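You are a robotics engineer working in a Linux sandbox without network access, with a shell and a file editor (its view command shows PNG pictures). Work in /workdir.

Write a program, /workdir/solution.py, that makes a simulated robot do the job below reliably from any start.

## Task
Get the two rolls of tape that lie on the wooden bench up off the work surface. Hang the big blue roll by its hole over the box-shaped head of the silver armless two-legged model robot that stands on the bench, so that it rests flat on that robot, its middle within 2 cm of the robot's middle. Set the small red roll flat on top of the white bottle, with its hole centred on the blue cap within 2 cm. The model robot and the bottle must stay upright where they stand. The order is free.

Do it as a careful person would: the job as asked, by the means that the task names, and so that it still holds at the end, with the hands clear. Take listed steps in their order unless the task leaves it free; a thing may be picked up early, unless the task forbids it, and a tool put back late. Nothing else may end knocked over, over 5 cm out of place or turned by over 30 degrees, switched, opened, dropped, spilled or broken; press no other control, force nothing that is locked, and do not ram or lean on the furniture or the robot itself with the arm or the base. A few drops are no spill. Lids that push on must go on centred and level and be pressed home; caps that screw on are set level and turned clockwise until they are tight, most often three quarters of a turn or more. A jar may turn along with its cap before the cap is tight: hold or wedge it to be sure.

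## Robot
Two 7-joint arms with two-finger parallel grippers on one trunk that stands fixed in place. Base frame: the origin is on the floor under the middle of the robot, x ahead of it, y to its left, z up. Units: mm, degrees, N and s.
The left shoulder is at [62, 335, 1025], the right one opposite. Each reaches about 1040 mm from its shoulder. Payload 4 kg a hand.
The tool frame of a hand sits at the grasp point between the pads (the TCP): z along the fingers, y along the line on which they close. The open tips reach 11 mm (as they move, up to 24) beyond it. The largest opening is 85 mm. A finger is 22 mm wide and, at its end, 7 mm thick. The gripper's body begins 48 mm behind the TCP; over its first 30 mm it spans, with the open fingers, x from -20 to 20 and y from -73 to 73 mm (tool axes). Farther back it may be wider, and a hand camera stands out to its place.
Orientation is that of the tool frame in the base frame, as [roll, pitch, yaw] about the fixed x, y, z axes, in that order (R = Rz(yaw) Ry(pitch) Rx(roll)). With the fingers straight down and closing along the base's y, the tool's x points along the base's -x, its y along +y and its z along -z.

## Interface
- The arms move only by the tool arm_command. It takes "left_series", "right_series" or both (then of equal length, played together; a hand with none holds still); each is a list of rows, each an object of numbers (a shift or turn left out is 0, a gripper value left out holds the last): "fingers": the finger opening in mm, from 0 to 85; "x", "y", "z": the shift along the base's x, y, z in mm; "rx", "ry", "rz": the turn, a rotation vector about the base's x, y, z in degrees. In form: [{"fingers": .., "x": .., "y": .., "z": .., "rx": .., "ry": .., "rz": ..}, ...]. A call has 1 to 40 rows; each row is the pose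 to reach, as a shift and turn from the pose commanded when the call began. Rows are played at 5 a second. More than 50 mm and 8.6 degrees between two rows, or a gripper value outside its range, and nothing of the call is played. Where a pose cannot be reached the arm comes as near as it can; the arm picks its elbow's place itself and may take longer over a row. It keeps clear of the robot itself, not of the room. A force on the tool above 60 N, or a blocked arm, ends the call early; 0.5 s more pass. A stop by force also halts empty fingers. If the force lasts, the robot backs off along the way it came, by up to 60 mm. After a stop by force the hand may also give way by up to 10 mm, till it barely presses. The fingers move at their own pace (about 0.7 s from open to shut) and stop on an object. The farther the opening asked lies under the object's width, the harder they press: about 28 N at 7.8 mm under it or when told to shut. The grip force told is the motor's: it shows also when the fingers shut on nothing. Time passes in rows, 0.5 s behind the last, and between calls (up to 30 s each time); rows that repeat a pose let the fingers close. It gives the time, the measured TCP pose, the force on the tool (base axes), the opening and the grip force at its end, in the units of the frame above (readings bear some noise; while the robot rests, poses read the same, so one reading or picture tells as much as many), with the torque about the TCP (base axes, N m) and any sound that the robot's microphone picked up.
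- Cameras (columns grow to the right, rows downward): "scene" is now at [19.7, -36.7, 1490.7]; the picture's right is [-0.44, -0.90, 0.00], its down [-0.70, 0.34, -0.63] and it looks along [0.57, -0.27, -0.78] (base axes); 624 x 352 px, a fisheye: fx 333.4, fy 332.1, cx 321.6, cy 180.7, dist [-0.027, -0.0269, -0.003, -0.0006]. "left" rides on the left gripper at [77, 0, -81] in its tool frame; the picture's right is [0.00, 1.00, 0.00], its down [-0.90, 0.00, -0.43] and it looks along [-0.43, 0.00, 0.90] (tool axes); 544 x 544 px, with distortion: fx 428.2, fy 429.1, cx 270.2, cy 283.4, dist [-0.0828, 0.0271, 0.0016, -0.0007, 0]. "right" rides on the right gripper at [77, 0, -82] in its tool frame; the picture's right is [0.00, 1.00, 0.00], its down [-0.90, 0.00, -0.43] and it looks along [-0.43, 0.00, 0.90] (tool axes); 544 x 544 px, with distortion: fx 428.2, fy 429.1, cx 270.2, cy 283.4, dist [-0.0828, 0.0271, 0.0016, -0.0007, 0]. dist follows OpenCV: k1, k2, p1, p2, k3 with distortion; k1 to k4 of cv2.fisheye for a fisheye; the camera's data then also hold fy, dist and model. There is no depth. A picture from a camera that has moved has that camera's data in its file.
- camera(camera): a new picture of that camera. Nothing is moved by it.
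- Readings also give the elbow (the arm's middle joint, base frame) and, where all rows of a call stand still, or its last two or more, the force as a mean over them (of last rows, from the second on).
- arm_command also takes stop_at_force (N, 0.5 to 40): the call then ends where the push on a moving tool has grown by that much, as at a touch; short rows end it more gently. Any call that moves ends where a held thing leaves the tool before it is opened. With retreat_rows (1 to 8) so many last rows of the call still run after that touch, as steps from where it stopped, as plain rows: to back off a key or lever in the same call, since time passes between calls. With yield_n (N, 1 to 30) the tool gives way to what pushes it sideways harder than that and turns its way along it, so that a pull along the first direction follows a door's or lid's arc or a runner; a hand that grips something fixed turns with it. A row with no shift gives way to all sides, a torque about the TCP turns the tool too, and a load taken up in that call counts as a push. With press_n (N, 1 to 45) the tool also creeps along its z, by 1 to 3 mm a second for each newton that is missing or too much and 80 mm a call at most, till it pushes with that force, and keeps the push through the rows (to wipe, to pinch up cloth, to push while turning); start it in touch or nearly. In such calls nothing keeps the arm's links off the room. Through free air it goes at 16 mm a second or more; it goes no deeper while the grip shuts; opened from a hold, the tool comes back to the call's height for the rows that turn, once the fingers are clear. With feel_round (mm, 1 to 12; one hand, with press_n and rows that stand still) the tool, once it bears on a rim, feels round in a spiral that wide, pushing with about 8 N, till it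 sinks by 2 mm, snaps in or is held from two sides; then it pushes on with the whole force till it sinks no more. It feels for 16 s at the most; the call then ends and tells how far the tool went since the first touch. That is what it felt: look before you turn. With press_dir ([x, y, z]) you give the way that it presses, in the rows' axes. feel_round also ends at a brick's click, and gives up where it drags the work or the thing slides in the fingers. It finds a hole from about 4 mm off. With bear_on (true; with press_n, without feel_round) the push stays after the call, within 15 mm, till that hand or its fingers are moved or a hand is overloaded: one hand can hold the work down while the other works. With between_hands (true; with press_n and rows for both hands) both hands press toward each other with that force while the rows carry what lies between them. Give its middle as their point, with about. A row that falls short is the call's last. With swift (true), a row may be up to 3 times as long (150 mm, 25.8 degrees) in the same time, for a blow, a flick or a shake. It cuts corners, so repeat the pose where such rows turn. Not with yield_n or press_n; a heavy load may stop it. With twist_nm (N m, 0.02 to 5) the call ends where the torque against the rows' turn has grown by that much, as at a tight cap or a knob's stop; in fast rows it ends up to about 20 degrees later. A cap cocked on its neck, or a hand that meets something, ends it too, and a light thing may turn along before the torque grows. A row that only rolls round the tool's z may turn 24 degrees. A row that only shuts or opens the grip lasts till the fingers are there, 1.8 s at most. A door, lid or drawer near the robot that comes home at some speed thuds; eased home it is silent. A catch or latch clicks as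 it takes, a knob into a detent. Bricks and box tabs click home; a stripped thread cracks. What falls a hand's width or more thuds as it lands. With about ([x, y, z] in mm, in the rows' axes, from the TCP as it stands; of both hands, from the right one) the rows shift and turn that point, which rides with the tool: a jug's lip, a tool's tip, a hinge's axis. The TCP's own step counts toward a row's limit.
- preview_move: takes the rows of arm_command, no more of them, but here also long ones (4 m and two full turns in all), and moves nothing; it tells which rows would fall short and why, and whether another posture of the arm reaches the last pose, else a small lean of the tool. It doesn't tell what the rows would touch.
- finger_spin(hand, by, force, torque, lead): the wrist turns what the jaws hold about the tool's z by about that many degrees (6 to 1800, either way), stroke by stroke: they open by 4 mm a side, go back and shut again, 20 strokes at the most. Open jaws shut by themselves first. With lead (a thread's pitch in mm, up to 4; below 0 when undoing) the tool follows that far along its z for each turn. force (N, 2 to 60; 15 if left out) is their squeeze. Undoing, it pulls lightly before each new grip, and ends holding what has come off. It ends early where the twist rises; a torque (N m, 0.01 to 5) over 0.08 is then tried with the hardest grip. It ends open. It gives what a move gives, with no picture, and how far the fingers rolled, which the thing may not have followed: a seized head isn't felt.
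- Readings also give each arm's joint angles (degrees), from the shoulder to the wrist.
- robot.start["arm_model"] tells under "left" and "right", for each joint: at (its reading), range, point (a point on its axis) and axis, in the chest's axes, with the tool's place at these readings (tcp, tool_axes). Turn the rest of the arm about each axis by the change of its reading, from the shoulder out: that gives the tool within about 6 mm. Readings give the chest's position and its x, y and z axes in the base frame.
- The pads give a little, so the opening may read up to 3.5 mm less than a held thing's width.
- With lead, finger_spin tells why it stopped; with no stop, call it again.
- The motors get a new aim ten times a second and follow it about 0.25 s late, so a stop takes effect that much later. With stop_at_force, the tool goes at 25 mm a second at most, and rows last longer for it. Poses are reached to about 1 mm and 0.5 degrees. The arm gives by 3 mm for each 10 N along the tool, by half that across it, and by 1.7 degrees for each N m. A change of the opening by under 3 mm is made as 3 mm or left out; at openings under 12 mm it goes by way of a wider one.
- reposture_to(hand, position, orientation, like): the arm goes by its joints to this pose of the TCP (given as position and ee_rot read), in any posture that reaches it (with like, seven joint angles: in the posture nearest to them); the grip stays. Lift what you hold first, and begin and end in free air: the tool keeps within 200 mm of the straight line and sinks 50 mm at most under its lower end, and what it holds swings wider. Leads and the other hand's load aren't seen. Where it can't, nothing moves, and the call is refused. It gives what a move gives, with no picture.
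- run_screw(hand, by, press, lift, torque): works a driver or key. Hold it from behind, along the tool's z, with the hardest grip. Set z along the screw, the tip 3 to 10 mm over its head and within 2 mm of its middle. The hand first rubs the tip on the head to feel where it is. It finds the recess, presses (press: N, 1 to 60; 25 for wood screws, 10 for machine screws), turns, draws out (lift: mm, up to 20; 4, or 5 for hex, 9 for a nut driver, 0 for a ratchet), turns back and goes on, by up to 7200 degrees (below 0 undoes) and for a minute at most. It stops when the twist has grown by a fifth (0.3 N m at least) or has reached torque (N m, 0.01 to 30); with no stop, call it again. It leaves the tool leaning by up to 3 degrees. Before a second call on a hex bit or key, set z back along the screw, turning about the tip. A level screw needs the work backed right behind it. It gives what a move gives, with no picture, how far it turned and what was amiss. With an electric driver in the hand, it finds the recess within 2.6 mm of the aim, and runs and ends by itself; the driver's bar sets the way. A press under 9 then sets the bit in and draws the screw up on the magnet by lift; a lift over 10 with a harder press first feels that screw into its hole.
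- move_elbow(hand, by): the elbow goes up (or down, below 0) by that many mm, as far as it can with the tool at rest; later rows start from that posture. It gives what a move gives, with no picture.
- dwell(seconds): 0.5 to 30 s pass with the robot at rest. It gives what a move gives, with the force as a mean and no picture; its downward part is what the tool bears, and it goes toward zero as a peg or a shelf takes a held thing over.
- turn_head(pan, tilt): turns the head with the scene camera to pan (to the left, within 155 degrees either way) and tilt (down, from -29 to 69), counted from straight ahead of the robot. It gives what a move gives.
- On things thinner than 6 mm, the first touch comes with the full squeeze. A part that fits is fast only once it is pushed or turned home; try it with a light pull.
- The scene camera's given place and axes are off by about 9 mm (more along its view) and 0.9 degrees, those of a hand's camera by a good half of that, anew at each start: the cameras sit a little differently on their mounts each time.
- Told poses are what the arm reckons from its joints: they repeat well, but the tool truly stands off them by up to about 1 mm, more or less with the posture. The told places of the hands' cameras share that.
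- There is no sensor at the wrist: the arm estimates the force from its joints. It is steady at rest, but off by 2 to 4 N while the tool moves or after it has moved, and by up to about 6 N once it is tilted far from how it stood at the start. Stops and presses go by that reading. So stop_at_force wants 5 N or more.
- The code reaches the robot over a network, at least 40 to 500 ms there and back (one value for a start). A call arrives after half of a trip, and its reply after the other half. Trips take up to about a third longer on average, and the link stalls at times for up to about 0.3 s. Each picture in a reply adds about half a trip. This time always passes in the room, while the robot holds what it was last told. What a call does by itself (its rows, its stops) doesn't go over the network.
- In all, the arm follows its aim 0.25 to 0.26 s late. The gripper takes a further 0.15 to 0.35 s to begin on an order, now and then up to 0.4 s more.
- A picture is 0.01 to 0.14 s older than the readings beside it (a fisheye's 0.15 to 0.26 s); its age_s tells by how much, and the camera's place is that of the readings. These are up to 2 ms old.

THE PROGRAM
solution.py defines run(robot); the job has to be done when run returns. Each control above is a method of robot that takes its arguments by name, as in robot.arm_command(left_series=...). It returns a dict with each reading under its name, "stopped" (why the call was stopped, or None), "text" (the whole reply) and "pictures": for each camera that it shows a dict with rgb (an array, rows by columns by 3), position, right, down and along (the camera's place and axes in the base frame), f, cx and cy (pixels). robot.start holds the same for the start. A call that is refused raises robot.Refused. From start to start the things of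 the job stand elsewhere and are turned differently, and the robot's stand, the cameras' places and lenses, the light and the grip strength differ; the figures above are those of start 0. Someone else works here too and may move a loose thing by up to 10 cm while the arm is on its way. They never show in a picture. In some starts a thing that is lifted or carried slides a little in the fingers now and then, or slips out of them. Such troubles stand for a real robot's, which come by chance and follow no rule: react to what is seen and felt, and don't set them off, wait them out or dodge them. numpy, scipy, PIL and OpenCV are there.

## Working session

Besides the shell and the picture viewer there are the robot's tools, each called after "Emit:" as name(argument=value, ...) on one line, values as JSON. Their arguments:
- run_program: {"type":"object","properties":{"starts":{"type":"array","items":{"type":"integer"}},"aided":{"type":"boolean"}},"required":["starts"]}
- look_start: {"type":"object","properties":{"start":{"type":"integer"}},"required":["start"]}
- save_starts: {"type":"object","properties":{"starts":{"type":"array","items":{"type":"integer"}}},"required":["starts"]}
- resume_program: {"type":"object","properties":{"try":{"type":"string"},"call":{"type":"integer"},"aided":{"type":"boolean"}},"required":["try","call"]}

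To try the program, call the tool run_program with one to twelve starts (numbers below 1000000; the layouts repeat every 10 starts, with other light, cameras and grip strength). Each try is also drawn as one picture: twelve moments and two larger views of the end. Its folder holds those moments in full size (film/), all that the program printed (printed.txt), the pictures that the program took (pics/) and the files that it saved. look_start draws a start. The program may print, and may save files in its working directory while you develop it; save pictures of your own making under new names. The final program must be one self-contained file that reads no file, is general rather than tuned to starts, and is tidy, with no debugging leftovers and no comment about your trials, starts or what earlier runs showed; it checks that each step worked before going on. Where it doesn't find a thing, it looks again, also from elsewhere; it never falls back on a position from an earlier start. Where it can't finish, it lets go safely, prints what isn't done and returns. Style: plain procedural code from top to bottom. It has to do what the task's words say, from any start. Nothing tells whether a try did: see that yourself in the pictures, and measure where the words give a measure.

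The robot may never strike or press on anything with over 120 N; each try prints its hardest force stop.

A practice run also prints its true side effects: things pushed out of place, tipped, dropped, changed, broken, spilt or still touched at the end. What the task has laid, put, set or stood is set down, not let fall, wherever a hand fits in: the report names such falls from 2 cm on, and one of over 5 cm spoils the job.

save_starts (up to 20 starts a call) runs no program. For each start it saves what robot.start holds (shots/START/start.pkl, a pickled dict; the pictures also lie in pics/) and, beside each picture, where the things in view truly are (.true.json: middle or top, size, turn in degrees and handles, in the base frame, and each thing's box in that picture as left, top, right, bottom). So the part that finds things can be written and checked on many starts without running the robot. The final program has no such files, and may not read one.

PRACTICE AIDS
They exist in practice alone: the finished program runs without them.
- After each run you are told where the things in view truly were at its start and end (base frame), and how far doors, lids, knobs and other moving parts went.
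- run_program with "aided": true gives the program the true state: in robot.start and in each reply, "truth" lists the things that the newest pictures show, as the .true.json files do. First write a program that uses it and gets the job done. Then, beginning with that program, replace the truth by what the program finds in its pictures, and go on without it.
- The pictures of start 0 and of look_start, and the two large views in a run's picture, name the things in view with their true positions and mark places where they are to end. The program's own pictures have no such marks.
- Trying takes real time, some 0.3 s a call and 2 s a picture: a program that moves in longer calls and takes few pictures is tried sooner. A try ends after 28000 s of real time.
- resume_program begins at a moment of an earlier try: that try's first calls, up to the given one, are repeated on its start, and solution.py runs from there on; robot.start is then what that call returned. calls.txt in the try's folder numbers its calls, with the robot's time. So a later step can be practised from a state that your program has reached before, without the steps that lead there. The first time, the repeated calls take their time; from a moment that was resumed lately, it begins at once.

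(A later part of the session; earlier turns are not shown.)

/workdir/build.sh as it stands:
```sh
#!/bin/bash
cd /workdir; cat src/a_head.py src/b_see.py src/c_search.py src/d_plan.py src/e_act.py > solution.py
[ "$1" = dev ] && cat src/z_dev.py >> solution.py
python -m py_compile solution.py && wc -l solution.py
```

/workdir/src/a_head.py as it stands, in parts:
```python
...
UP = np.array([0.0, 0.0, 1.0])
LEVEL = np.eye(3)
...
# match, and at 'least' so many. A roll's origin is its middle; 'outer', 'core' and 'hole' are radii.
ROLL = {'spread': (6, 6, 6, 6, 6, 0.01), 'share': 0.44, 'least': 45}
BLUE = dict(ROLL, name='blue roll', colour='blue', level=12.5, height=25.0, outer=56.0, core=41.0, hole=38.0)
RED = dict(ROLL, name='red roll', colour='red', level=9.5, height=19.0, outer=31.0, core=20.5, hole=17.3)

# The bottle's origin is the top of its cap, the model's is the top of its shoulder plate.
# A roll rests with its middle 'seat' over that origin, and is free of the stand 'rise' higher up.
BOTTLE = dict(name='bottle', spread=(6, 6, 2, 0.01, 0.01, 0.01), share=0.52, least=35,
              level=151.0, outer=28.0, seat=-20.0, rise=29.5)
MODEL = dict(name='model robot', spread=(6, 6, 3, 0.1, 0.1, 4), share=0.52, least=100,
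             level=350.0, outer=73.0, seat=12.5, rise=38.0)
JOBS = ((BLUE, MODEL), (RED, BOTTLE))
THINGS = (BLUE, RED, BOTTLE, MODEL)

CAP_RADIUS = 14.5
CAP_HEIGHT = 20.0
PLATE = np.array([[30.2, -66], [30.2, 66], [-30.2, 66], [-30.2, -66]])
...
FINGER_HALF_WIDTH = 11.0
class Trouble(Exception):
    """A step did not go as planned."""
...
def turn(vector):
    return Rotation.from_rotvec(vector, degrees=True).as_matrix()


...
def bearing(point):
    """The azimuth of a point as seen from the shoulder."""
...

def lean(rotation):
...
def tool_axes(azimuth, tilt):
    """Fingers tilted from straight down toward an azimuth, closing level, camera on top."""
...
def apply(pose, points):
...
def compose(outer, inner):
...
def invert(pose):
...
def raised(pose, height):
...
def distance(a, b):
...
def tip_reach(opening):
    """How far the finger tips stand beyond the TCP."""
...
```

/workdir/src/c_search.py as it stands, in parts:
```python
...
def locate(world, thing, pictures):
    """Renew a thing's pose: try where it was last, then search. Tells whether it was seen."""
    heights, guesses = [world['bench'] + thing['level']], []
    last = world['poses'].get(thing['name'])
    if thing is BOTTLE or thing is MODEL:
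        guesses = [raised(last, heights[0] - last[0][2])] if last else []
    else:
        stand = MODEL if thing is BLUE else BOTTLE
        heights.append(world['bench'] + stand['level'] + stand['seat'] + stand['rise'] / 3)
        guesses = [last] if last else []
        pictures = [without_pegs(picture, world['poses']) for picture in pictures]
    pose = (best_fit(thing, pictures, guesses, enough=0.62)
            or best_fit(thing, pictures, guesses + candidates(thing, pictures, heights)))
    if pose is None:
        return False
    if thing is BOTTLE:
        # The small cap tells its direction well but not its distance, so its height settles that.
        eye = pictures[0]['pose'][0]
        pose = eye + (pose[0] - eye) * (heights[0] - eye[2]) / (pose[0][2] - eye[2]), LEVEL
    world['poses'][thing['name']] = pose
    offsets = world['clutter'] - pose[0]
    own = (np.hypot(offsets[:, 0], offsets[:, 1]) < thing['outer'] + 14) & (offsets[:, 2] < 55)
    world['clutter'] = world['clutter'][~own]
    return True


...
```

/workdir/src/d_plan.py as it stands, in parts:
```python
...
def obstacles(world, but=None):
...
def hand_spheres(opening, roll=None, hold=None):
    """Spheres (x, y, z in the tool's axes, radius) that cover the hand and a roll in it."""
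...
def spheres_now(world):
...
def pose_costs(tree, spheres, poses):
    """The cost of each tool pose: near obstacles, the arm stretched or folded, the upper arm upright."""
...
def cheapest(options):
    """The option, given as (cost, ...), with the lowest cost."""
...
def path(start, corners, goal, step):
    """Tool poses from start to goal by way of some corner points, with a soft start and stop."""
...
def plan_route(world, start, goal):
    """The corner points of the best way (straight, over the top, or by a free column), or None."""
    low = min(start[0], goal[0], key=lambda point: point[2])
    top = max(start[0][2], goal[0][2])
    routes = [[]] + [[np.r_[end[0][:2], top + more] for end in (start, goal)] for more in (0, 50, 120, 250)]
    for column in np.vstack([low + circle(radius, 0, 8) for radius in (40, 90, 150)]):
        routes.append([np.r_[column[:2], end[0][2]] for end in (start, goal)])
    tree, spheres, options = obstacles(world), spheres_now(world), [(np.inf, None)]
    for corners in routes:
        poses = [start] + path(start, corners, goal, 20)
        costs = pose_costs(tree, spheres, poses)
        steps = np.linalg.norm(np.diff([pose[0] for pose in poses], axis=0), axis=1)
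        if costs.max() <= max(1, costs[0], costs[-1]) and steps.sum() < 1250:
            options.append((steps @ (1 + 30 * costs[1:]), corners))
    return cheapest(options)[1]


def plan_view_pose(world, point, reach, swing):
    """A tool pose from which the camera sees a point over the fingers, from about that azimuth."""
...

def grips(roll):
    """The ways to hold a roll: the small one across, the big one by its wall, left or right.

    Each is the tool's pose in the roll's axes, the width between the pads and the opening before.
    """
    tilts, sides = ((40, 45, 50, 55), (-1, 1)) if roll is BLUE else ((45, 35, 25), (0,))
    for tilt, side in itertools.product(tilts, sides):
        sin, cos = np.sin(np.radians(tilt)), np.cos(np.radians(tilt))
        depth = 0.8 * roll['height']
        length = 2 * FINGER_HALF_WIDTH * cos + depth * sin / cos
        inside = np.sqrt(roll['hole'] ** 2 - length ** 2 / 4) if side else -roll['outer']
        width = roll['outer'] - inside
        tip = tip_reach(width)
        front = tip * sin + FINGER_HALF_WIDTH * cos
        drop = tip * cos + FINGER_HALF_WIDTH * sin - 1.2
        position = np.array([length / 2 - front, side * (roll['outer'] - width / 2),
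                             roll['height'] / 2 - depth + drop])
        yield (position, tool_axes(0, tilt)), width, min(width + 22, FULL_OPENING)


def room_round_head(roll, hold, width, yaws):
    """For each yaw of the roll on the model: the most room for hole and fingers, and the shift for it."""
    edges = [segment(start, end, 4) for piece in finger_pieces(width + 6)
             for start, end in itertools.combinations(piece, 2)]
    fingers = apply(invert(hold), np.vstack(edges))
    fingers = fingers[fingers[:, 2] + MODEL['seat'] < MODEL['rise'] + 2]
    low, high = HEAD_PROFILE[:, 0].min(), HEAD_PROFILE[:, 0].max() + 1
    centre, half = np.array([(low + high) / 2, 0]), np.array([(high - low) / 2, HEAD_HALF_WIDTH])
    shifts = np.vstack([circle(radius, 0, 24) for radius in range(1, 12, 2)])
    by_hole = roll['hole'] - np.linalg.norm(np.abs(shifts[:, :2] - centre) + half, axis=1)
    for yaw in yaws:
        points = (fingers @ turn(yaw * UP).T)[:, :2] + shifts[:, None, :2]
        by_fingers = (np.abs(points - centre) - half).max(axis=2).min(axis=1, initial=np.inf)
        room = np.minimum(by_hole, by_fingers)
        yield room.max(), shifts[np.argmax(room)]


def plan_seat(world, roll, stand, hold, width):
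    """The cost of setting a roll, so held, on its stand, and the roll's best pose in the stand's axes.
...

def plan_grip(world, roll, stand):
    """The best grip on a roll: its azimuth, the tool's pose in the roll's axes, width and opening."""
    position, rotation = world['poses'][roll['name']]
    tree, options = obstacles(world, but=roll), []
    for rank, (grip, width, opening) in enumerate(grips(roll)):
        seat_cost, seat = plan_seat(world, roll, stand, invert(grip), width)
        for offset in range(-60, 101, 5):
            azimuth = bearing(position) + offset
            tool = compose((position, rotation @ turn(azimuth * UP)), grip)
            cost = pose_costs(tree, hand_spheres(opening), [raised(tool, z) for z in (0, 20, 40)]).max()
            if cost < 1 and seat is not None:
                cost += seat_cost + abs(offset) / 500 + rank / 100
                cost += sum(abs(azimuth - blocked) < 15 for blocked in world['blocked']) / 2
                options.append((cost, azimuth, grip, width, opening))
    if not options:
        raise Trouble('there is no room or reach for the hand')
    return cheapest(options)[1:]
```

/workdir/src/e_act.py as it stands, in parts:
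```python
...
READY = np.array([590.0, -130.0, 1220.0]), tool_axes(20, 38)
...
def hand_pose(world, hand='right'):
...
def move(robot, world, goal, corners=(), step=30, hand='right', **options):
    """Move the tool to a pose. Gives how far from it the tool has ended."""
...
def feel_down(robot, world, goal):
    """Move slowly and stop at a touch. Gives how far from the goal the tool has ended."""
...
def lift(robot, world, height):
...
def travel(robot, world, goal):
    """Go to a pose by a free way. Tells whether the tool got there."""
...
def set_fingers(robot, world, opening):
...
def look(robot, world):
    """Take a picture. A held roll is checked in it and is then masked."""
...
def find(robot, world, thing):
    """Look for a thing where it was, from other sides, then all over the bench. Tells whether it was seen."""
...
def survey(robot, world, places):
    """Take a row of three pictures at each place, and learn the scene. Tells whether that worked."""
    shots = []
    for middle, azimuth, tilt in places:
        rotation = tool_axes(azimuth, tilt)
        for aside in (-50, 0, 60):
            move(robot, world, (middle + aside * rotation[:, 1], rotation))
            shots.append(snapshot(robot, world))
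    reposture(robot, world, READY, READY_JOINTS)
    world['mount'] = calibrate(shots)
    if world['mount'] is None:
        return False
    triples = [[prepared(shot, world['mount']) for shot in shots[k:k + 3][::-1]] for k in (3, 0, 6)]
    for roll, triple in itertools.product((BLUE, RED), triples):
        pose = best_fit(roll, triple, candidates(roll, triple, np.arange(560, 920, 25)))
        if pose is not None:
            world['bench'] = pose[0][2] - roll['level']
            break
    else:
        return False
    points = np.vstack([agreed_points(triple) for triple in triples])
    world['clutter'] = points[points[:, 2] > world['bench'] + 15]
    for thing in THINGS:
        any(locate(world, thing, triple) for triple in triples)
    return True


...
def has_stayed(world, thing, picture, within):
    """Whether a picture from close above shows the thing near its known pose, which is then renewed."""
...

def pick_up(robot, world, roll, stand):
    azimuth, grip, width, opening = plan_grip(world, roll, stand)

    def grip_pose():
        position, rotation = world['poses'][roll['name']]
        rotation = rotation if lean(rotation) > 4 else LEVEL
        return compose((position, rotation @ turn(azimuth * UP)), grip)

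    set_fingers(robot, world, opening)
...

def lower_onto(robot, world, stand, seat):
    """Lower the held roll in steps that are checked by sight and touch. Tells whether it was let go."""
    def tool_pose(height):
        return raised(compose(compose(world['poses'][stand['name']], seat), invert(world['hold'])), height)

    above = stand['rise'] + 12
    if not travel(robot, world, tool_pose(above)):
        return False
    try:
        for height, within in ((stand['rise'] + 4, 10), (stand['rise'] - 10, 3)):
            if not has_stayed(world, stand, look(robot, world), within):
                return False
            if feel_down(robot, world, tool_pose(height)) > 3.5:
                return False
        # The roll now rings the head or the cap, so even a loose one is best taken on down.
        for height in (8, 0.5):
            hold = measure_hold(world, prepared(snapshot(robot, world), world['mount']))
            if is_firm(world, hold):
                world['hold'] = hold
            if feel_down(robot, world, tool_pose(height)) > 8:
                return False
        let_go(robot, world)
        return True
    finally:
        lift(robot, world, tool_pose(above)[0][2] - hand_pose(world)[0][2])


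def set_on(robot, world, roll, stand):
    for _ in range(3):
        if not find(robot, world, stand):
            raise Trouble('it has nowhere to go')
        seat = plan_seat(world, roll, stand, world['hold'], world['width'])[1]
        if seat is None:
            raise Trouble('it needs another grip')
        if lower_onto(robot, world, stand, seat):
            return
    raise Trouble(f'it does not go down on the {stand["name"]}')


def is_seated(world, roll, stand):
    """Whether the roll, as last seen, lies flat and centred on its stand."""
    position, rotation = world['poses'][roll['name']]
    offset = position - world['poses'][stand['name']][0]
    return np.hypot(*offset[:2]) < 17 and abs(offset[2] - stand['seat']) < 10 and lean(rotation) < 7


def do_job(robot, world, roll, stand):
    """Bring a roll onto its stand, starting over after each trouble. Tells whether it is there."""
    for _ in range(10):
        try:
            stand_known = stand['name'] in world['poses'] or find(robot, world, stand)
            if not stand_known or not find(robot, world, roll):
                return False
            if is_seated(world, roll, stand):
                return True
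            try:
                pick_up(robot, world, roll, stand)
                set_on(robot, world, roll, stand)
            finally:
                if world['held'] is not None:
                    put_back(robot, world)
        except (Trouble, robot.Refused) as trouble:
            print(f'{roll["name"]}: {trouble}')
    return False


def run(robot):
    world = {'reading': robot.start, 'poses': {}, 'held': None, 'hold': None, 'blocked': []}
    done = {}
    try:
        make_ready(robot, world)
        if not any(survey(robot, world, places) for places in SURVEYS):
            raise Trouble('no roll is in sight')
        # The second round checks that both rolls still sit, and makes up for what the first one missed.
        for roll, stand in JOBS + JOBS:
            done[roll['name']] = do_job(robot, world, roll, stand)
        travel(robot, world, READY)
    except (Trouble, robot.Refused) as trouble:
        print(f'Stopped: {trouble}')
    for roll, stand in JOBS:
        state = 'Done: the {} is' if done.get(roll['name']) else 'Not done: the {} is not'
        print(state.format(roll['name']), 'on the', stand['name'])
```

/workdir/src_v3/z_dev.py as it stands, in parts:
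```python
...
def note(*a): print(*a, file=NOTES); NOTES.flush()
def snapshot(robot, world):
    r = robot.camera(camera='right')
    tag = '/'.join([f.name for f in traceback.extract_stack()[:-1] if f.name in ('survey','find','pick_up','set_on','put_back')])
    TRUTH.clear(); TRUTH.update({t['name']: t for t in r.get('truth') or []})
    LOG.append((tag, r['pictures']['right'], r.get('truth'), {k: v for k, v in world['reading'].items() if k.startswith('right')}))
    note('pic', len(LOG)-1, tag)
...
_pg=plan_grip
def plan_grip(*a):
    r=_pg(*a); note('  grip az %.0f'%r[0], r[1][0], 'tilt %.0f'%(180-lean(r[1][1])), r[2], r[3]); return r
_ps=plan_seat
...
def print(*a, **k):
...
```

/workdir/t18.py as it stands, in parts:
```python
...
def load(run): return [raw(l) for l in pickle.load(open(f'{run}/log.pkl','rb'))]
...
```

```bash
cd /workdir && python - <<'EOF'
p='src/a_head.py'; s=open(p).read()
old=s[s.index("ROLL = {"):s.index("# The bottle's origin")]
new='''ROLL = {'spread': (6, 6, 6, 6, 6, 0.01), 'share': 0.44, 'least': 45}
BLUE = dict(ROLL, name='blue roll', colour='blue', level=12.5, height=25.0, outer=56.0, core=41.0, hole=38.0)
RED = dict(ROLL, name='red roll', colour='red', level=9.5, height=19.0, outer=31.0, core=20.5, hole=17.3)

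'''
s=s.replace(old,new)
s=s.replace('''CAP_RADIUS = 14.5
''','''# Ways to hold a roll: by its wall (side -1 or 1) or across (side 0), with the pads 'depth' down it
# and 'play' between them beforehand. The snug way needs the least room, but only serves to shift a roll.
GRIPS = {'blue roll': dict(tilts=(40, 45, 50, 55), sides=(-1, 1), depth=20, play=22),
         'red roll': dict(tilts=(45, 35, 25), sides=(0,), depth=15.2, play=22),
         'snug': dict(tilts=(35, 25, 15, 5), sides=(-1, 1), depth=12, play=10)}

CAP_RADIUS = 14.5
''')
open(p,'w').write(s)

p='src/c_search.py'; s=open(p).read()
s=s.replace('''    own = (np.hypot(offsets[:, 0], offsets[:, 1]) < thing['outer'] + 14) & (offsets[:, 2] < 55)
''','''    radius = thing['outer'] + (30 if thing is BOTTLE else 14)
    own = (np.hypot(offsets[:, 0], offsets[:, 1]) < radius) & (offsets[:, 2] < 55)
''')
open(p,'w').write(s)

p='src/d_plan.py'; s=open(p).read()
old=s[s.index("def grips(roll):"):s.index("def room_round_head")]
new='''def grips(roll, tilts, sides, depth, play):
    """Grips on a roll: the tool's pose in the roll's axes, the width held and the opening before."""
    for tilt, side in itertools.product(tilts, sides):
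        sin, cos = np.sin(np.radians(tilt)), np.cos(np.radians(tilt))
        length = 2 * FINGER_HALF_WIDTH * cos + depth * sin / cos
        inside = np.sqrt(roll['hole'] ** 2 - length ** 2 / 4) if side else -roll['outer']
        width = roll['outer'] - inside
        tip = tip_reach(width)
        front = tip * sin + FINGER_HALF_WIDTH * cos
        drop = tip * cos + FINGER_HALF_WIDTH * sin - 1.2
        position = np.array([length / 2 - front, side * (roll['outer'] - width / 2),
                             roll['height'] / 2 - depth + drop])
        yield {'pose': (position, tool_axes(0, tilt)), 'width': width, 'opening': width + play}


def grip_pose(roll_pose, azimuth, grip):
    """The tool's pose for a grip on a roll. A roll that seems to lean only a little lies flat."""
    position, rotation = roll_pose
    rotation = rotation if lean(rotation) > 4 else LEVEL
    return compose((position, rotation @ turn(azimuth * UP)), grip['pose'])


'''
s=s.replace(old,new)
old=s[s.index("def plan_grip("):]
new='''def plan_approach(world, tree, spheres, roll_pose, grip):
    """The cost of coming down on a roll with a grip, and the best azimuth. Narrow gaps are a last resort."""
    options = [(np.inf, 0)]
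    for offset in range(-70, 101, 5):
        azimuth = bearing(roll_pose[0]) + offset
        tool = grip_pose(roll_pose, azimuth, grip)
        cost = pose_costs(tree, spheres, [raised(tool, z) for z in (0, 20, 40)]).max()
        failures = sum(abs(azimuth - blocked) < 15 for blocked in world['blocked'])
        if cost < 1:
            options.append((cost + 3 * (cost > 0.5) + failures / 2 + abs(offset) / 500, azimuth))
    return cheapest(options)


def plan_grip(world, roll, stand):
    """The best grip on a roll and its azimuth.

    Where the roll first has to be shifted to the spare spot, also the tool's pose there, else None.
    """
    pose, tree, options = world['poses'][roll['name']], obstacles(world, but=roll), []
    for rank, grip in enumerate(grips(roll, **GRIPS[roll['name']])):
        cost, azimuth = plan_approach(world, tree, hand_spheres(grip['opening']), pose, grip)
        onward = plan_seat(world, roll, stand, invert(grip['pose']), grip['width'])[0]
        options.append((cost + onward + rank / 100, grip, azimuth, None))
    spot = np.r_[world['spot'], world['bench'] + roll['level']], LEVEL
    if cheapest(options)[0] > 2.5 and distance(spot[0], pose[0]) > 50:
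        for grip in grips(roll, **GRIPS['snug']):
            cost, azimuth = plan_approach(world, tree, hand_spheres(grip['opening']), pose, grip)
            laden = hand_spheres(grip['opening'], roll, invert(grip['pose']))
            onward, azimuth_there = plan_approach(world, tree, laden, spot, grip)
            options.append((cost + onward + 2, grip, azimuth, grip_pose(spot, azimuth_there, grip)))
    cost, *plan = cheapest(options)
    if cost == np.inf:
        raise Trouble('there is no room or reach for the hand')
    return plan


'''
s=s.replace(old,new)
old='''        if costs.max() <= max(1, costs[0], costs[-1]) and steps.sum() < 1250:
            options.append((steps @ (1 + 30 * costs[1:]), corners))
'''
new='''        # What starts out right beside an obstacle may take a few steps to get clear of it.
        limits = np.maximum(max(1, costs[0], costs[-1]), (costs[0] + 0.7) * (np.cumsum(steps) < 60))
        if np.all(costs[1:] <= limits) and steps.sum() < 1250:
            options.append((steps @ (1 + 30 * costs[1:]), corners))
'''
assert old in s
s=s.replace(old,new)
open(p,'w').write(s)

p='src/e_act.py'; s=open(p).read()
s=s.replace('''            world['bench'] = pose[0][2] - roll['level']
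            break
''','''            world.update(bench=pose[0][2] - roll['level'], spot=pose[0][:2])
            break
''')
s=s.replace('''    """Take a row of three pictures at each place, and learn the scene. Tells whether that worked."""
''','''    """Take a row of three pictures at each place, and learn the scene. Tells whether that worked.

    The first roll found gives the bench's height and, once it is gone, a spare spot that is known to be free.
    """
''')
old=s[s.index("def pick_up("):s.index("def lower_onto(")]
new='''def pick_up(robot, world, roll, grip, azimuth):
    set_fingers(robot, world, grip['opening'])
    if not travel(robot, world, raised(grip_pose(world['poses'][roll['name']], azimuth, grip), 38)):
        world['blocked'].append(azimuth)
        raise Trouble('the hand does not get to it')
    if not has_stayed(world, roll, look(robot, world), 10):
        raise Trouble('it is not where it was')
    position, rotation = world['poses'][roll['name']]
    if lean(rotation) < 4 and abs(position[2] - roll['level'] - world['bench']) < 10:
        world['bench'] = position[2] - roll['level']
    goal = grip_pose((position, rotation), azimuth, grip)
    move(robot, world, raised(goal, 32))
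    try:
        if feel_down(robot, world, goal) > 4:
            world['blocked'].append(azimuth)
            raise Trouble('the fingers met something on the way down')
        if not has_stayed(world, roll, look(robot, world), 4):
            raise Trouble('it is not between the fingers')
        if abs(set_fingers(robot, world, grip['width'] - 14) - grip['width'] + 1) > 5:
            set_fingers(robot, world, grip['opening'])
            raise Trouble('the fingers did not close on it')
        world.update(held=roll, hold=invert(grip['pose']), width=grip['width'], taken_at=goal)
    finally:
        lift(robot, world, 38)
    look(robot, world)


def let_go(robot, world):
    """Open the fingers just enough to free the roll. A finger in its hole has little room."""
    roll, world['held'] = world['held'], None
    world['poses'][roll['name']] = apply(hand_pose(world), world['hold'][0]), LEVEL
    set_fingers(robot, world, world['width'] + (7 if world['width'] < roll['outer'] else 16))


def lay_down(robot, world, goal):
    """Lay the held roll on the bench with the tool at a pose or, with no way there, right below the hand."""
    travel(robot, world, raised(goal, 55))
    now = hand_pose(world)
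    feel_down(robot, world, raised(now, goal[0][2] - now[0][2]))
    let_go(robot, world)
    lift(robot, world, 38)


'''
s=s.replace(old,new)
old=s[s.index("def set_on("):s.index("def run(")]
new='''def set_on(robot, world, roll, stand):
    for _ in range(3):
        seat = plan_seat(world, roll, stand, world['hold'], world['width'])[1]
        if seat is None:
            raise Trouble('it needs another grip')
        if lower_onto(robot, world, stand, seat):
            return
        if not find(robot, world, stand):
            break
    raise Trouble(f'it does not go down on the {stand["name"]}')


def carry(robot, world, roll, stand):
    """Take a roll to its stand, or to where there is room for a better grip. After trouble, put it back."""
    grip, azimuth, halfway = plan_grip(world, roll, stand)
    try:
        pick_up(robot, world, roll, grip, azimuth)
        if halfway is None:
            set_on(robot, world, roll, stand)
        else:
            lay_down(robot, world, halfway)
    finally:
        if world['held'] is not None:
            lay_down(robot, world, world['taken_at'])


def is_seated(world, roll, stand):
    """Whether the roll, as far as is known, lies flat and centred on its stand."""
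    if roll['name'] not in world['poses'] or stand['name'] not in world['poses']:
        return False
    position, rotation = world['poses'][roll['name']]
    offset = position - world['poses'][stand['name']][0]
    return np.hypot(*offset[:2]) < 17 and abs(offset[2] - stand['seat']) < 10 and lean(rotation) < 7


def do_job(robot, world, roll, stand):
    """Bring a roll onto its stand, starting over after each trouble. Tells whether it was seen there."""
    for _ in range(12):
        try:
            things = (roll,) if is_seated(world, roll, stand) else (stand, roll)
            if not all(find(robot, world, thing) for thing in things):
                return False
            if is_seated(world, roll, stand):
                return True
            carry(robot, world, roll, stand)
        except (Trouble, robot.Refused) as trouble:
            print(f'{roll["name"]}: {trouble}')
    return False


'''
s=s.replace(old,new)
open(p,'w').write(s)

p='src/z_dev.py'; s=open(p).read()
s=s.replace("'put_back'","'lay_down'")
s=s.replace("""r=_pg(*a); note('  grip az %.0f'%r[0], r[1][0], 'tilt %.0f'%(180-lean(r[1][1])), r[2], r[3]); return r""",
"""r=_pg(*a); note('  grip az %.0f'%r[1], r[0]['pose'][0], 'tilt %.0f'%(180-lean(r[0]['pose'][1])), 'w %.1f'%r[0]['width'], 'halfway', r[2] and r[2][0]); return r""")
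open(p,'w').write(s)
EOF
./build.sh; awk 'length>110{print FILENAME": "FNR": "length}' solution.py
```

```text
995 solution.py
```

```bash
cd /workdir && cat > t22.py <<'EOF'
# offline: plan the whole job on random layouts
exec(open('t18.py').read().split("\nif __name__")[0])
import copy
BASES={'012_start40':(0,0),'012_start41':(0,50),'012_start42':(50,0),'012_start47':(50,-50),'012_start48':(50,0),'012_start49':(0,0)}
W={k:pickle.load(open(f'v/w_now_{k}.pkl','rb')) for k in BASES}
RAD={'blue roll':56,'red roll':31,'bottle':28,'model robot':50}
def layout(rng):
    k=list(BASES)[rng.integers(len(BASES))]; w=copy.deepcopy(W[k]); o=np.array(BASES[k])
    off=w['clutter']-w['T']['model robot']; w['clutter']=w['clutter'][(np.hypot(off[:,0],off[:,1])>110)|(off[:,2]<-300)]
    off=w['clutter']-w['T']['bottle']; w['clutter']=w['clutter'][(np.hypot(off[:,0],off[:,1])>60)]
    low=cKDTree(w['clutter'][w['clutter'][:,2]<800][:,:2])
    U=lambda a,b,c,d:np.array([rng.uniform(a,b),rng.uniform(c,d)])+o
    def ok(P,gap): return all(distance(P[a],P[b])>RAD[a]+RAD[b]+gap for a,b in itertools.combinations(P,2)) and all(low.query(P[n])[0]>RAD[n]+gap/2 and P[n][0]-o[0]>548+RAD[n] for n in P if n!='model robot')
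    while True:
        P={'blue roll':U(610,720,-190,-90),'red roll':U(578,700,-70,40),'model robot':U(745,815,-130,-15),'bottle':U(670,670,120,120) if rng.random()<.02 else U(580,720,-100,125)}
        if ok(P,40): break
    spot=P['blue roll'].copy(); moved=None
    if rng.random()<.4:
        moved=['blue roll','red roll'][rng.integers(2)]
        for _ in range(200):
            Q=dict(P); Q[moved]=P[moved]+rng.uniform(50,100)*turn(rng.uniform(0,360)*UP)[:2,0]
            if moved=='red roll': Q.pop('blue roll')
            if ok(Q,20): P[moved]=Q[moved]; break
    w['bench']=719.5; w['spot']=spot; w['blocked']=[]
    w['poses']={t['name']:(np.r_[P[t['name']],719.5+t['level']],turn(rng.uniform(0,360)*UP) if t is MODEL else LEVEL) for t in THINGS}
    return w,P,moved
def gap(w,tool,sp,but):
    tree=obstacles(w,but=but); c=np.array([apply(raised(tool,z),sp[:,:3]) for z in (0,20,40)]); return (tree.query(c)[0]-sp[:,3]).min()
def job(w):
    at=READY; out=[]
    def go(goal,what):
        nonlocal at
        if goal is None: out.append('NOVIEW:'+what); return
        if plan_route(w,at,goal) is None: out.append('NOROUTE:'+what)
        at=goal
    for roll,stand in JOBS:
        for n in range(3):
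            for t in (stand,roll): go(plan_view_pose(w,w['poses'][t['name']][0],270,0),t['name'])
            try: grip,az,half=plan_grip(w,roll,stand)
            except Trouble: out.append('NOGRIP:'+roll['name']); break
            w['reading']['right_opening']=grip['opening']; tool=grip_pose(w['poses'][roll['name']],az,grip); go(raised(tool,38),'hover')
            out.append('%s%s t%d g%d'%(roll['colour'],' SHIFT'*(half is not None),round(180-lean(grip['pose'][1])),gap(w,tool,hand_spheres(grip['opening']),roll)))
            w.update(held=roll,hold=invert(grip['pose']),width=grip['width']); w['reading']['right_opening']=grip['width']
            if half is None:
                seat=plan_seat(w,roll,stand,w['hold'],w['width'])[1]; end=compose(compose(w['poses'][stand['name']],seat),grip['pose']); go(raised(end,stand['rise']+12),'seat')
            else: end=half; go(raised(half,55),'spot')
            w['held']=None; w['poses'][roll['name']]=apply(end,w['hold'][0]),LEVEL
            if half is None: go(plan_view_pose(w,w['poses'][roll['name']][0],270,0),'check'); break
    return out
if __name__=='__main__':
    for seed in range(int(sys.argv[1]),int(sys.argv[2])):
        w,P,moved=layout(np.random.default_rng(seed))
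        print(seed,job(w),moved,*[p.round().astype(int) for p in P.values()],flush=True)
EOF
export OMP_NUM_THREADS=1 OPENBLAS_NUM_THREADS=1; (timeout 560 python t22.py 0 100 > v/s1.txt 2>&1 &); timeout 560 python t22.py 100 200 > v/s2.txt 2>&1; sleep 5; cat v/s1.txt v/s2.txt | wc -l; cat v/s1.txt v/s2.txt | grep "NO\|SHIFT\| g[0-9]'\| g-\|Error"
```

```text
200
47 ['blue t40 g34', 'red SHIFT t25 g15', 'red t45 g35'] None [ 621 -140] [690  23] [805 -18] [589 -16]
73 ['blue t45 g34', 'red SHIFT t35 g25', 'red t45 g41'] blue roll [ 828 -161] [710  34] [830 -32] [650 -49]
83 ['blue t45 g63', 'red SHIFT t35 g18', 'red t45 g45'] blue roll [ 722 -148] [721  27] [831 -46] [637  96]
89 ['blue t40 g61', 'red SHIFT t25 g5', 'red t45 g85'] None [ 625 -153] [687  12] [772 -81] [594  50]
188 ['blue t45 g31', 'red SHIFT t15 g25', 'red t45 g38'] None [ 699 -172] [705  39] [841 -83] [631 -40]
```

```bash
cd /workdir && cat > t23.py <<'EOF'
exec(open('t22.py').read().split("\nif __name__")[0])
for xy in [(790,-90),(785,-110),(795,-60),(780,-30),(800,-140)]:
    w=copy.deepcopy(W['012_start42']); w['spot']=np.array([700.,-170]); w['bench']=719.5
    w['poses']['blue roll']=np.r_[xy,735.],LEVEL
    try: grip,az,half=plan_grip(w,BLUE,MODEL)
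    except Trouble as t: print(xy,t); continue
    tool=raised(grip_pose(w['poses']['blue roll'],az,grip),38); w.update(held=BLUE,hold=invert(grip['pose']),width=grip['width']); w['reading']['right_opening']=21
    seat=plan_seat(w,BLUE,MODEL,w['hold'],w['width'])[1]; goal=raised(compose(compose(w['poses']['model robot'],seat),grip['pose']),50)
    c=plan_route(w,tool,goal); print(xy,round(az),half is not None,tool[0],c)
    if c is not None: print('   ',pose_costs(obstacles(w),spheres_now(w),[tool]+path(tool,c,goal,20)).round(1))
EOF
python t23.py; ./build.sh dev
```

```text
(790, -90) -36 False [ 758.8 -122.2  787.7] [array([ 668.8, -122.2,  787.7]), array([ 668.8, -122.2, 1145.6])]
    [1.5 1.5 1.4 1.5 1.3 0.8 0.3 0.  0.  0.  0.  0.  0.  0.  0.  0.  0.  0.  0.  0.  0.  0.  0.  0.  0.  0.  0.  0.  0.  0.  0.1 0.4 0.4 0.4 0.4 0.4 0.4 0.4 0.3 0.3 0.3]
(785, -110) 12 False [ 788.6 -154.7  787.7] [array([ 725. , -218.3,  787.7]), array([ 725. , -218.3, 1145.6])]
    [1.5 1.4 1.4 1.4 1.  0.7 0.3 0.  0.  0.  0.  0.  0.  0.  0.  0.  0.  0.  0.  0.  0.  0.  0.  0.  0.  0.  0.  0.  0.  0.  0.  0.3 0.4 0.4 0.4 0.4 0.4 0.4 0.4 0.3 0.3]
(795, -60) -29 False [768.  -95.8 787.7] [array([678. , -95.8, 787.7]), array([ 678. ,  -95.8, 1145.6])]
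    [1.5 1.5 1.4 1.5 1.3 0.8 0.4 0.1 0.  0.  0.  0.  0.  0.  0.  0.  0.  0.  0.  0.  0.  0.  0.  0.  0.  0.  0.  0.  0.  0.  0.1 0.4 0.4 0.4 0.4 0.4 0.4 0.4 0.3 0.3 0.3]
(780, -30) 3 False [776.4 -74.7 787.7] [array([736.4, -74.7, 787.7]), array([ 736.4,  -74.7, 1145.6])]
    [1.1 1.1 0.9 0.7 0.4 0.2 0.1 0.  0.  0.  0.  0.  0.  0.  0.  0.  0.  0.  0.  0.  0.  0.  0.  0.  0.  0.  0.  0.  0.1 0.3 0.4 0.4 0.4 0.4 0.4 0.4 0.4 0.3 0.3 0.3]
(800, -140) 15 False [ 805.6 -184.5  787.7] [array([ 741.9, -248.1,  787.7]), array([ 741.9, -248.1, 1145.6])]
    [1.5 1.5 1.3 1.  0.7 0.4 0.1 0.  0.  0.  0.  0.  0.  0.  0.  0.  0.  0.  0.  0.  0.  0.  0.  0.  0.  0.  0.  0.  0.  0.  0.  0.2 0.4 0.4 0.4 0.4 0.4 0.4 0.4 0.3 0.3]
1053 solution.py
```

Emit:
run_program(starts=[106,116,126,104,107], aided=true)

```text
start 106: the program ran to its end; ended at 228 s after 103 calls; force stops 0; side effects: none; picture: runs/021_start106/film.png
truly, at the start (base frame, mm): masking tape middle [650.0, -120.0, 732.0], turned -90.0 degrees; linkage robot middle [810.0, -23.0, 897.0], turned -7.0 degrees; insulating tape middle [684.0, 56.0, 729.0], turned 137.0 degrees; alcohol bottle middle [585.0, 52.0, 794.0], turned -42.0 degrees; stilt robot head middle [426.0, 344.0, 1104.0], turned to -0.0 degrees (shut -60.0, open 60.0); stilt robot left arm middle [324.0, 368.0, 1051.0], turned to -0.0 degrees (shut 0.0, open 100.0); stilt robot middle [426.0, 340.0, 934.0], turned -90.0 degrees; black robot left arm middle [691.0, -333.0, 1095.0], turned to -0.0 degrees (shut 0.0, open 100.0); lid middle [585.0, 52.0, 863.0], turned -42.0 degrees
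truly, at the end (base frame, mm): masking tape middle [806.0, -34.0, 1082.0], turned -21.0 degrees; linkage robot middle [810.0, -23.0, 897.0], turned -7.0 degrees; insulating tape middle [585.0, 52.0, 851.0], turned 132.0 degrees; alcohol bottle middle [585.0, 52.0, 794.0], turned -42.0 degrees; stilt robot left arm middle [324.0, 368.0, 1051.0], turned to -0.0 degrees (shut 0.0, open 100.0); black robot left arm middle [691.0, -333.0, 1095.0], turned to -0.0 degrees (shut 0.0, open 100.0); stilt robot head middle [426.0, 344.0, 1104.0], turned to -0.0 degrees (shut -60.0, open 60.0); linkage robot head middle [809.0, -26.0, 1091.0], turned to -0.0 degrees (shut -60.0, open 60.0); black robot head middle [795.0, -317.0, 1147.0], turned to -0.0 degrees (shut -60.0, open 60.0); stilt robot middle [426.0, 340.0, 934.0], turned -90.0 degrees; black robot right arm middle [898.0, -296.0, 1095.0], turned to -0.0 degrees (shut 0.0, open 100.0); lid middle [585.0, 52.0, 863.0], turned -42.0 degrees; black robot middle [777.0, -319.0, 930.0], turned -90.0 degrees
truly, parts that move: stilt robot head turns from -60 (shut) to 60 (open) degrees: -0 at the start, -0 to -0 on the way, -0 at the end; stilt robot left arm turns from 0 (shut) to 100 (open) degrees: -0 at the start, -0 to -0 on the way, -0 at the end; black robot left arm turns from 0 (shut) to 100 (open) degrees: -0 at the start, -0 to -0 on the way, -0 at the end; black robot head turns from -60 (shut) to 60 (open) degrees: -0 at the start, -0 to -0 on the way, -0 at the end; linkage robot head turns from -60 (shut) to 60 (open) degrees: 0 at the start, 0 to 0 on the way, -0 at the end; stilt robot right arm turns from 0 (shut) to 100 (open) degrees: -0 at the start, -0 to -0 on the way, -0 at the end; black robot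 right arm turns from 0 (shut) to 100 (open) degrees: -0 at the start, -0 to -0 on the way, -0 at the end; d string tuning peg turns from -180 (shut) to 180 (open) degrees: -0 at the start, -0 to -0 on the way, -0 at the end
blue roll: it is not where it was
Done: the blue roll is on the model robot
Done: the red roll is on the bottle
pics 39 jmax [ 73  81  75 136 146 101 149]

start 116: the program ran to its end; ended at 250 s after 117 calls; force stops 0; side effects: none; picture: runs/021_start116/film.png
truly, at the start (base frame, mm): masking tape middle [650.0, -120.0, 732.0], turned -90.0 degrees; linkage robot middle [810.0, -23.0, 897.0], turned -7.0 degrees; insulating tape middle [684.0, 56.0, 729.0], turned 137.0 degrees; alcohol bottle middle [585.0, 52.0, 794.0], turned -42.0 degrees; stilt robot head middle [426.0, 344.0, 1104.0], turned to -0.0 degrees (shut -60.0, open 60.0); stilt robot left arm middle [324.0, 368.0, 1051.0], turned to -0.0 degrees (shut 0.0, open 100.0); stilt robot right arm middle [530.0, 325.0, 1051.0], turned to -0.0 degrees (shut 0.0, open 100.0); stilt robot middle [426.0, 340.0, 934.0], turned -90.0 degrees; black robot left arm middle [691.0, -333.0, 1095.0], turned to -0.0 degrees (shut 0.0, open 100.0); lid middle [585.0, 52.0, 863.0], turned -42.0 degrees
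truly, at the end (base frame, mm): masking tape middle [805.0, -34.0, 1082.0], turned -108.0 degrees; linkage robot middle [810.0, -23.0, 897.0], turned -7.0 degrees; insulating tape middle [585.0, 52.0, 850.0], turned 138.0 degrees; alcohol bottle middle [585.0, 52.0, 794.0], turned -42.0 degrees; stilt robot left arm middle [324.0, 368.0, 1051.0], turned to -0.0 degrees (shut 0.0, open 100.0); black robot left arm middle [691.0, -333.0, 1095.0], turned to -0.0 degrees (shut 0.0, open 100.0); stilt robot head middle [426.0, 344.0, 1104.0], turned to -0.0 degrees (shut -60.0, open 60.0); linkage robot head middle [809.0, -26.0, 1091.0], turned to -0.0 degrees (shut -60.0, open 60.0); black robot head middle [795.0, -317.0, 1147.0], turned to -0.0 degrees (shut -60.0, open 60.0); stilt robot middle [426.0, 340.0, 934.0], turned -90.0 degrees; stilt robot right arm middle [530.0, 325.0, 1051.0], turned to -0.0 degrees (shut 0.0, open 100.0); lid middle [585.0, 52.0, 863.0], turned -42.0 degrees; black robot middle [777.0, -319.0, 930.0], turned -90.0 degrees
truly, parts that move: stilt robot head turns from -60 (shut) to 60 (open) degrees: -0 at the start, -0 to -0 on the way, -0 at the end; stilt robot left arm turns from 0 (shut) to 100 (open) degrees: -0 at the start, -0 to -0 on the way, -0 at the end; stilt robot right arm turns from 0 (shut) to 100 (open) degrees: -0 at the start, -0 to -0 on the way, -0 at the end; black robot left arm turns from 0 (shut) to 100 (open) degrees: -0 at the start, -0 to -0 on the way, -0 at the end; linkage robot head turns from -60 (shut) to 60 (open) degrees: 0 at the start, 0 to 0 on the way, -0 at the end; black robot head turns from -60 (shut) to 60 (open) degrees: -0 at the start, -0 to -0 on the way, -0 at the end; black robot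 right arm turns from 0 (shut) to 100 (open) degrees: -0 at the start, -0 to -0 on the way, -0 at the end; d string tuning peg turns from -180 (shut) to 180 (open) degrees: -0 at the start, -0 to -0 on the way, -0 at the end
blue roll: it is not where it was
blue roll: it slipped out of the fingers
Done: the blue roll is on the model robot
Done: the red roll is on the bottle
pics 44 jmax [ 74  68  72 136 147 101 158]

start 126: the program ran to its end; ended at 301 s after 159 calls; force stops 0; side effects: none; picture: runs/021_start126/film.png
truly, at the start (base frame, mm): masking tape middle [650.0, -120.0, 732.0], turned -90.0 degrees; linkage robot middle [810.0, -23.0, 897.0], turned -7.0 degrees; insulating tape middle [684.0, 56.0, 729.0], turned 137.0 degrees; alcohol bottle middle [585.0, 52.0, 794.0], turned -42.0 degrees; stilt robot head middle [426.0, 344.0, 1104.0], turned to -0.0 degrees (shut -60.0, open 60.0); stilt robot left arm middle [324.0, 368.0, 1051.0], turned to -0.0 degrees (shut 0.0, open 100.0); stilt robot middle [426.0, 340.0, 934.0], turned -90.0 degrees; black robot left arm middle [691.0, -333.0, 1095.0], turned to -0.0 degrees (shut 0.0, open 100.0); lid middle [585.0, 52.0, 863.0], turned -42.0 degrees
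truly, at the end (base frame, mm): masking tape middle [810.0, -33.0, 1082.0], turned -97.0 degrees; linkage robot middle [810.0, -23.0, 897.0], turned -7.0 degrees; insulating tape middle [585.0, 53.0, 850.0], turned 139.0 degrees; alcohol bottle middle [585.0, 52.0, 794.0], turned -42.0 degrees; stilt robot left arm middle [324.0, 368.0, 1051.0], turned to -0.0 degrees (shut 0.0, open 100.0); black robot left arm middle [691.0, -333.0, 1095.0], turned to -0.0 degrees (shut 0.0, open 100.0); stilt robot head middle [426.0, 344.0, 1104.0], turned to -0.0 degrees (shut -60.0, open 60.0); linkage robot head middle [809.0, -26.0, 1091.0], turned to 0.0 degrees (shut -60.0, open 60.0); black robot head middle [795.0, -317.0, 1147.0], turned to -0.0 degrees (shut -60.0, open 60.0); stilt robot middle [426.0, 340.0, 934.0], turned -90.0 degrees; lid middle [585.0, 52.0, 863.0], turned -42.0 degrees; black robot middle [777.0, -319.0, 930.0], turned -90.0 degrees
truly, parts that move: stilt robot head turns from -60 (shut) to 60 (open) degrees: -0 at the start, -0 to -0 on the way, -0 at the end; stilt robot left arm turns from 0 (shut) to 100 (open) degrees: -0 at the start, -0 to -0 on the way, -0 at the end; black robot left arm turns from 0 (shut) to 100 (open) degrees: -0 at the start, -0 to -0 on the way, -0 at the end; linkage robot head turns from -60 (shut) to 60 (open) degrees: 0 at the start, 0 to 0 on the way, 0 at the end; stilt robot right arm turns from 0 (shut) to 100 (open) degrees: -0 at the start, -0 to -0 on the way, -0 at the end; black robot head turns from -60 (shut) to 60 (open) degrees: -0 at the start, -0 to -0 on the way, -0 at the end; black robot right arm turns from 0 (shut) to 100 (open) degrees: -0 at the start, -0 to -0 on the way, -0 at the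 end; d string tuning peg turns from -180 (shut) to 180 (open) degrees: -0 at the start, -0 to -0 on the way, -0 at the end
blue roll: it slipped out of the fingers
blue roll: it needs another grip
red roll: it slipped out of the fingers
red roll: it slipped out of the fingers
Done: the blue roll is on the model robot
Done: the red roll is on the bottle
pics 57 jmax [ 59  65  70 135  79 107 148]

start 104: the program ran to its end; ended at 173 s after 79 calls; force stops 0; side effects: none; picture: runs/021_start104/film.png
truly, at the start (base frame, mm): masking tape middle [675.0, -143.0, 732.0], turned 8.0 degrees; linkage robot middle [865.0, -32.0, 897.0], turned -90.0 degrees; insulating tape middle [694.0, -11.0, 729.0], turned 25.0 degrees; alcohol bottle middle [720.0, 120.0, 794.0], turned -90.0 degrees; stilt robot head middle [476.0, 294.0, 1104.0], turned to -0.0 degrees (shut -60.0, open 60.0); stilt robot left arm middle [374.0, 318.0, 1051.0], turned to -0.0 degrees (shut 0.0, open 100.0); stilt robot right arm middle [580.0, 275.0, 1051.0], turned to -0.0 degrees (shut 0.0, open 100.0); stilt robot middle [476.0, 290.0, 934.0], turned -90.0 degrees
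truly, at the end (base frame, mm): masking tape middle [864.0, -38.0, 1082.0], turned -12.0 degrees; linkage robot middle [865.0, -32.0, 897.0], turned -90.0 degrees; insulating tape middle [720.0, 120.0, 850.0], turned 29.0 degrees; alcohol bottle middle [720.0, 120.0, 794.0], turned -90.0 degrees; stilt robot left arm middle [374.0, 318.0, 1051.0], turned to -0.0 degrees (shut 0.0, open 100.0); stilt robot head middle [476.0, 294.0, 1104.0], turned to -0.0 degrees (shut -60.0, open 60.0); linkage robot head middle [862.0, -31.0, 1091.0], turned to 0.0 degrees (shut -60.0, open 60.0); black robot left arm middle [741.0, -383.0, 1095.0], turned to -0.0 degrees (shut 0.0, open 100.0); black robot head middle [845.0, -367.0, 1147.0], turned to -0.0 degrees (shut -60.0, open 60.0); stilt robot middle [476.0, 290.0, 934.0], turned -90.0 degrees; stilt robot right arm middle [580.0, 275.0, 1051.0], turned to -0.0 degrees (shut 0.0, open 100.0); black robot right arm middle [948.0, -346.0, 1095.0], turned to -0.0 degrees (shut 0.0, open 100.0)
truly, parts that move: stilt robot head turns from -60 (shut) to 60 (open) degrees: -0 at the start, -0 to -0 on the way, -0 at the end; stilt robot left arm turns from 0 (shut) to 100 (open) degrees: -0 at the start, -0 to -0 on the way, -0 at the end; stilt robot right arm turns from 0 (shut) to 100 (open) degrees: -0 at the start, -0 to -0 on the way, -0 at the end; linkage robot head turns from -60 (shut) to 60 (open) degrees: 0 at the start, 0 to 0 on the way, 0 at the end; black robot left arm turns from 0 (shut) to 100 (open) degrees: -0 at the start, -0 to -0 on the way, -0 at the end; black robot head turns from -60 (shut) to 60 (open) degrees: -0 at the start, -0 to -0 on the way, -0 at the end; black robot right arm turns from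 0 (shut) to 100 (open) degrees: -0 at the start, -0 to -0 on the way, -0 at the end; bicycle robot head turns from -60 (shut) to 60 (open) degrees: 0 at the start, 0 to 0 on the way, 0 at the end
Done: the blue roll is on the model robot
Done: the red roll is on the bottle
pics 31 jmax [ 54  64  69 133 135 101 147]

start 107: the program ran to its end; ended at 156 s after 79 calls; force stops 0; side effects: none; picture: runs/021_start107/film.png
truly, at the start (base frame, mm): masking tape middle [677.0, -182.0, 732.0], turned -88.0 degrees; linkage robot middle [842.0, -179.0, 897.0], turned 109.0 degrees; insulating tape middle [718.0, -49.0, 729.0], turned 150.0 degrees; alcohol bottle middle [720.0, 70.0, 794.0], turned -90.0 degrees; stilt robot head middle [476.0, 244.0, 1104.0], turned to -0.0 degrees (shut -60.0, open 60.0); stilt robot left arm middle [374.0, 268.0, 1051.0], turned to -0.0 degrees (shut 0.0, open 100.0); stilt robot right arm middle [580.0, 225.0, 1051.0], turned to -0.0 degrees (shut 0.0, open 100.0); stilt robot middle [476.0, 240.0, 934.0], turned -90.0 degrees
truly, at the end (base frame, mm): masking tape middle [842.0, -173.0, 1082.0], turned -72.0 degrees; linkage robot middle [842.0, -179.0, 897.0], turned 109.0 degrees; insulating tape middle [720.0, 70.0, 851.0], turned 98.0 degrees; alcohol bottle middle [720.0, 70.0, 794.0], turned -90.0 degrees; stilt robot left arm middle [374.0, 268.0, 1051.0], turned to -0.0 degrees (shut 0.0, open 100.0); linkage robot head middle [845.0, -179.0, 1091.0], turned to 0.0 degrees (shut -60.0, open 60.0); stilt robot head middle [476.0, 244.0, 1104.0], turned to -0.0 degrees (shut -60.0, open 60.0); black robot left arm middle [741.0, -433.0, 1095.0], turned to -0.0 degrees (shut 0.0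, open 100.0); black robot head middle [845.0, -417.0, 1147.0], turned to -0.0 degrees (shut -60.0, open 60.0); stilt robot right arm middle [580.0, 225.0, 1051.0], turned to -0.0 degrees (shut 0.0, open 100.0); stilt robot middle [476.0, 240.0, 934.0], turned -90.0 degrees; lid middle [720.0, 70.0, 863.0], turned -90.0 degrees
truly, parts that move: stilt robot head turns from -60 (shut) to 60 (open) degrees: -0 at the start, -0 to -0 on the way, -0 at the end; stilt robot left arm turns from 0 (shut) to 100 (open) degrees: -0 at the start, -0 to -0 on the way, -0 at the end; stilt robot right arm turns from 0 (shut) to 100 (open) degrees: -0 at the start, -0 to -0 on the way, -0 at the end; linkage robot head turns from -60 (shut) to 60 (open) degrees: 0 at the start, 0 to 0 on the way, 0 at the end; black robot left arm turns from 0 (shut) to 100 (open) degrees: -0 at the start, -0 to -0 on the way, -0 at the end; black robot head turns from -60 (shut) to 60 (open) degrees: -0 at the start, -0 to -0 on the way, -0 at the end; black robot right arm turns from 0 (shut) to 100 (open) degrees: -0 at the start, -0 to -0 on the way, -0 at the end; d string tuning peg turns from -180 (shut) to 180 (open) degrees: -0 at the start, -0 to -0 on the way, -0 at the end
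Done: the blue roll is on the model robot
Done: the red roll is on the bottle
pics 31 jmax [ 95  89  73 133  38 109 148]
```

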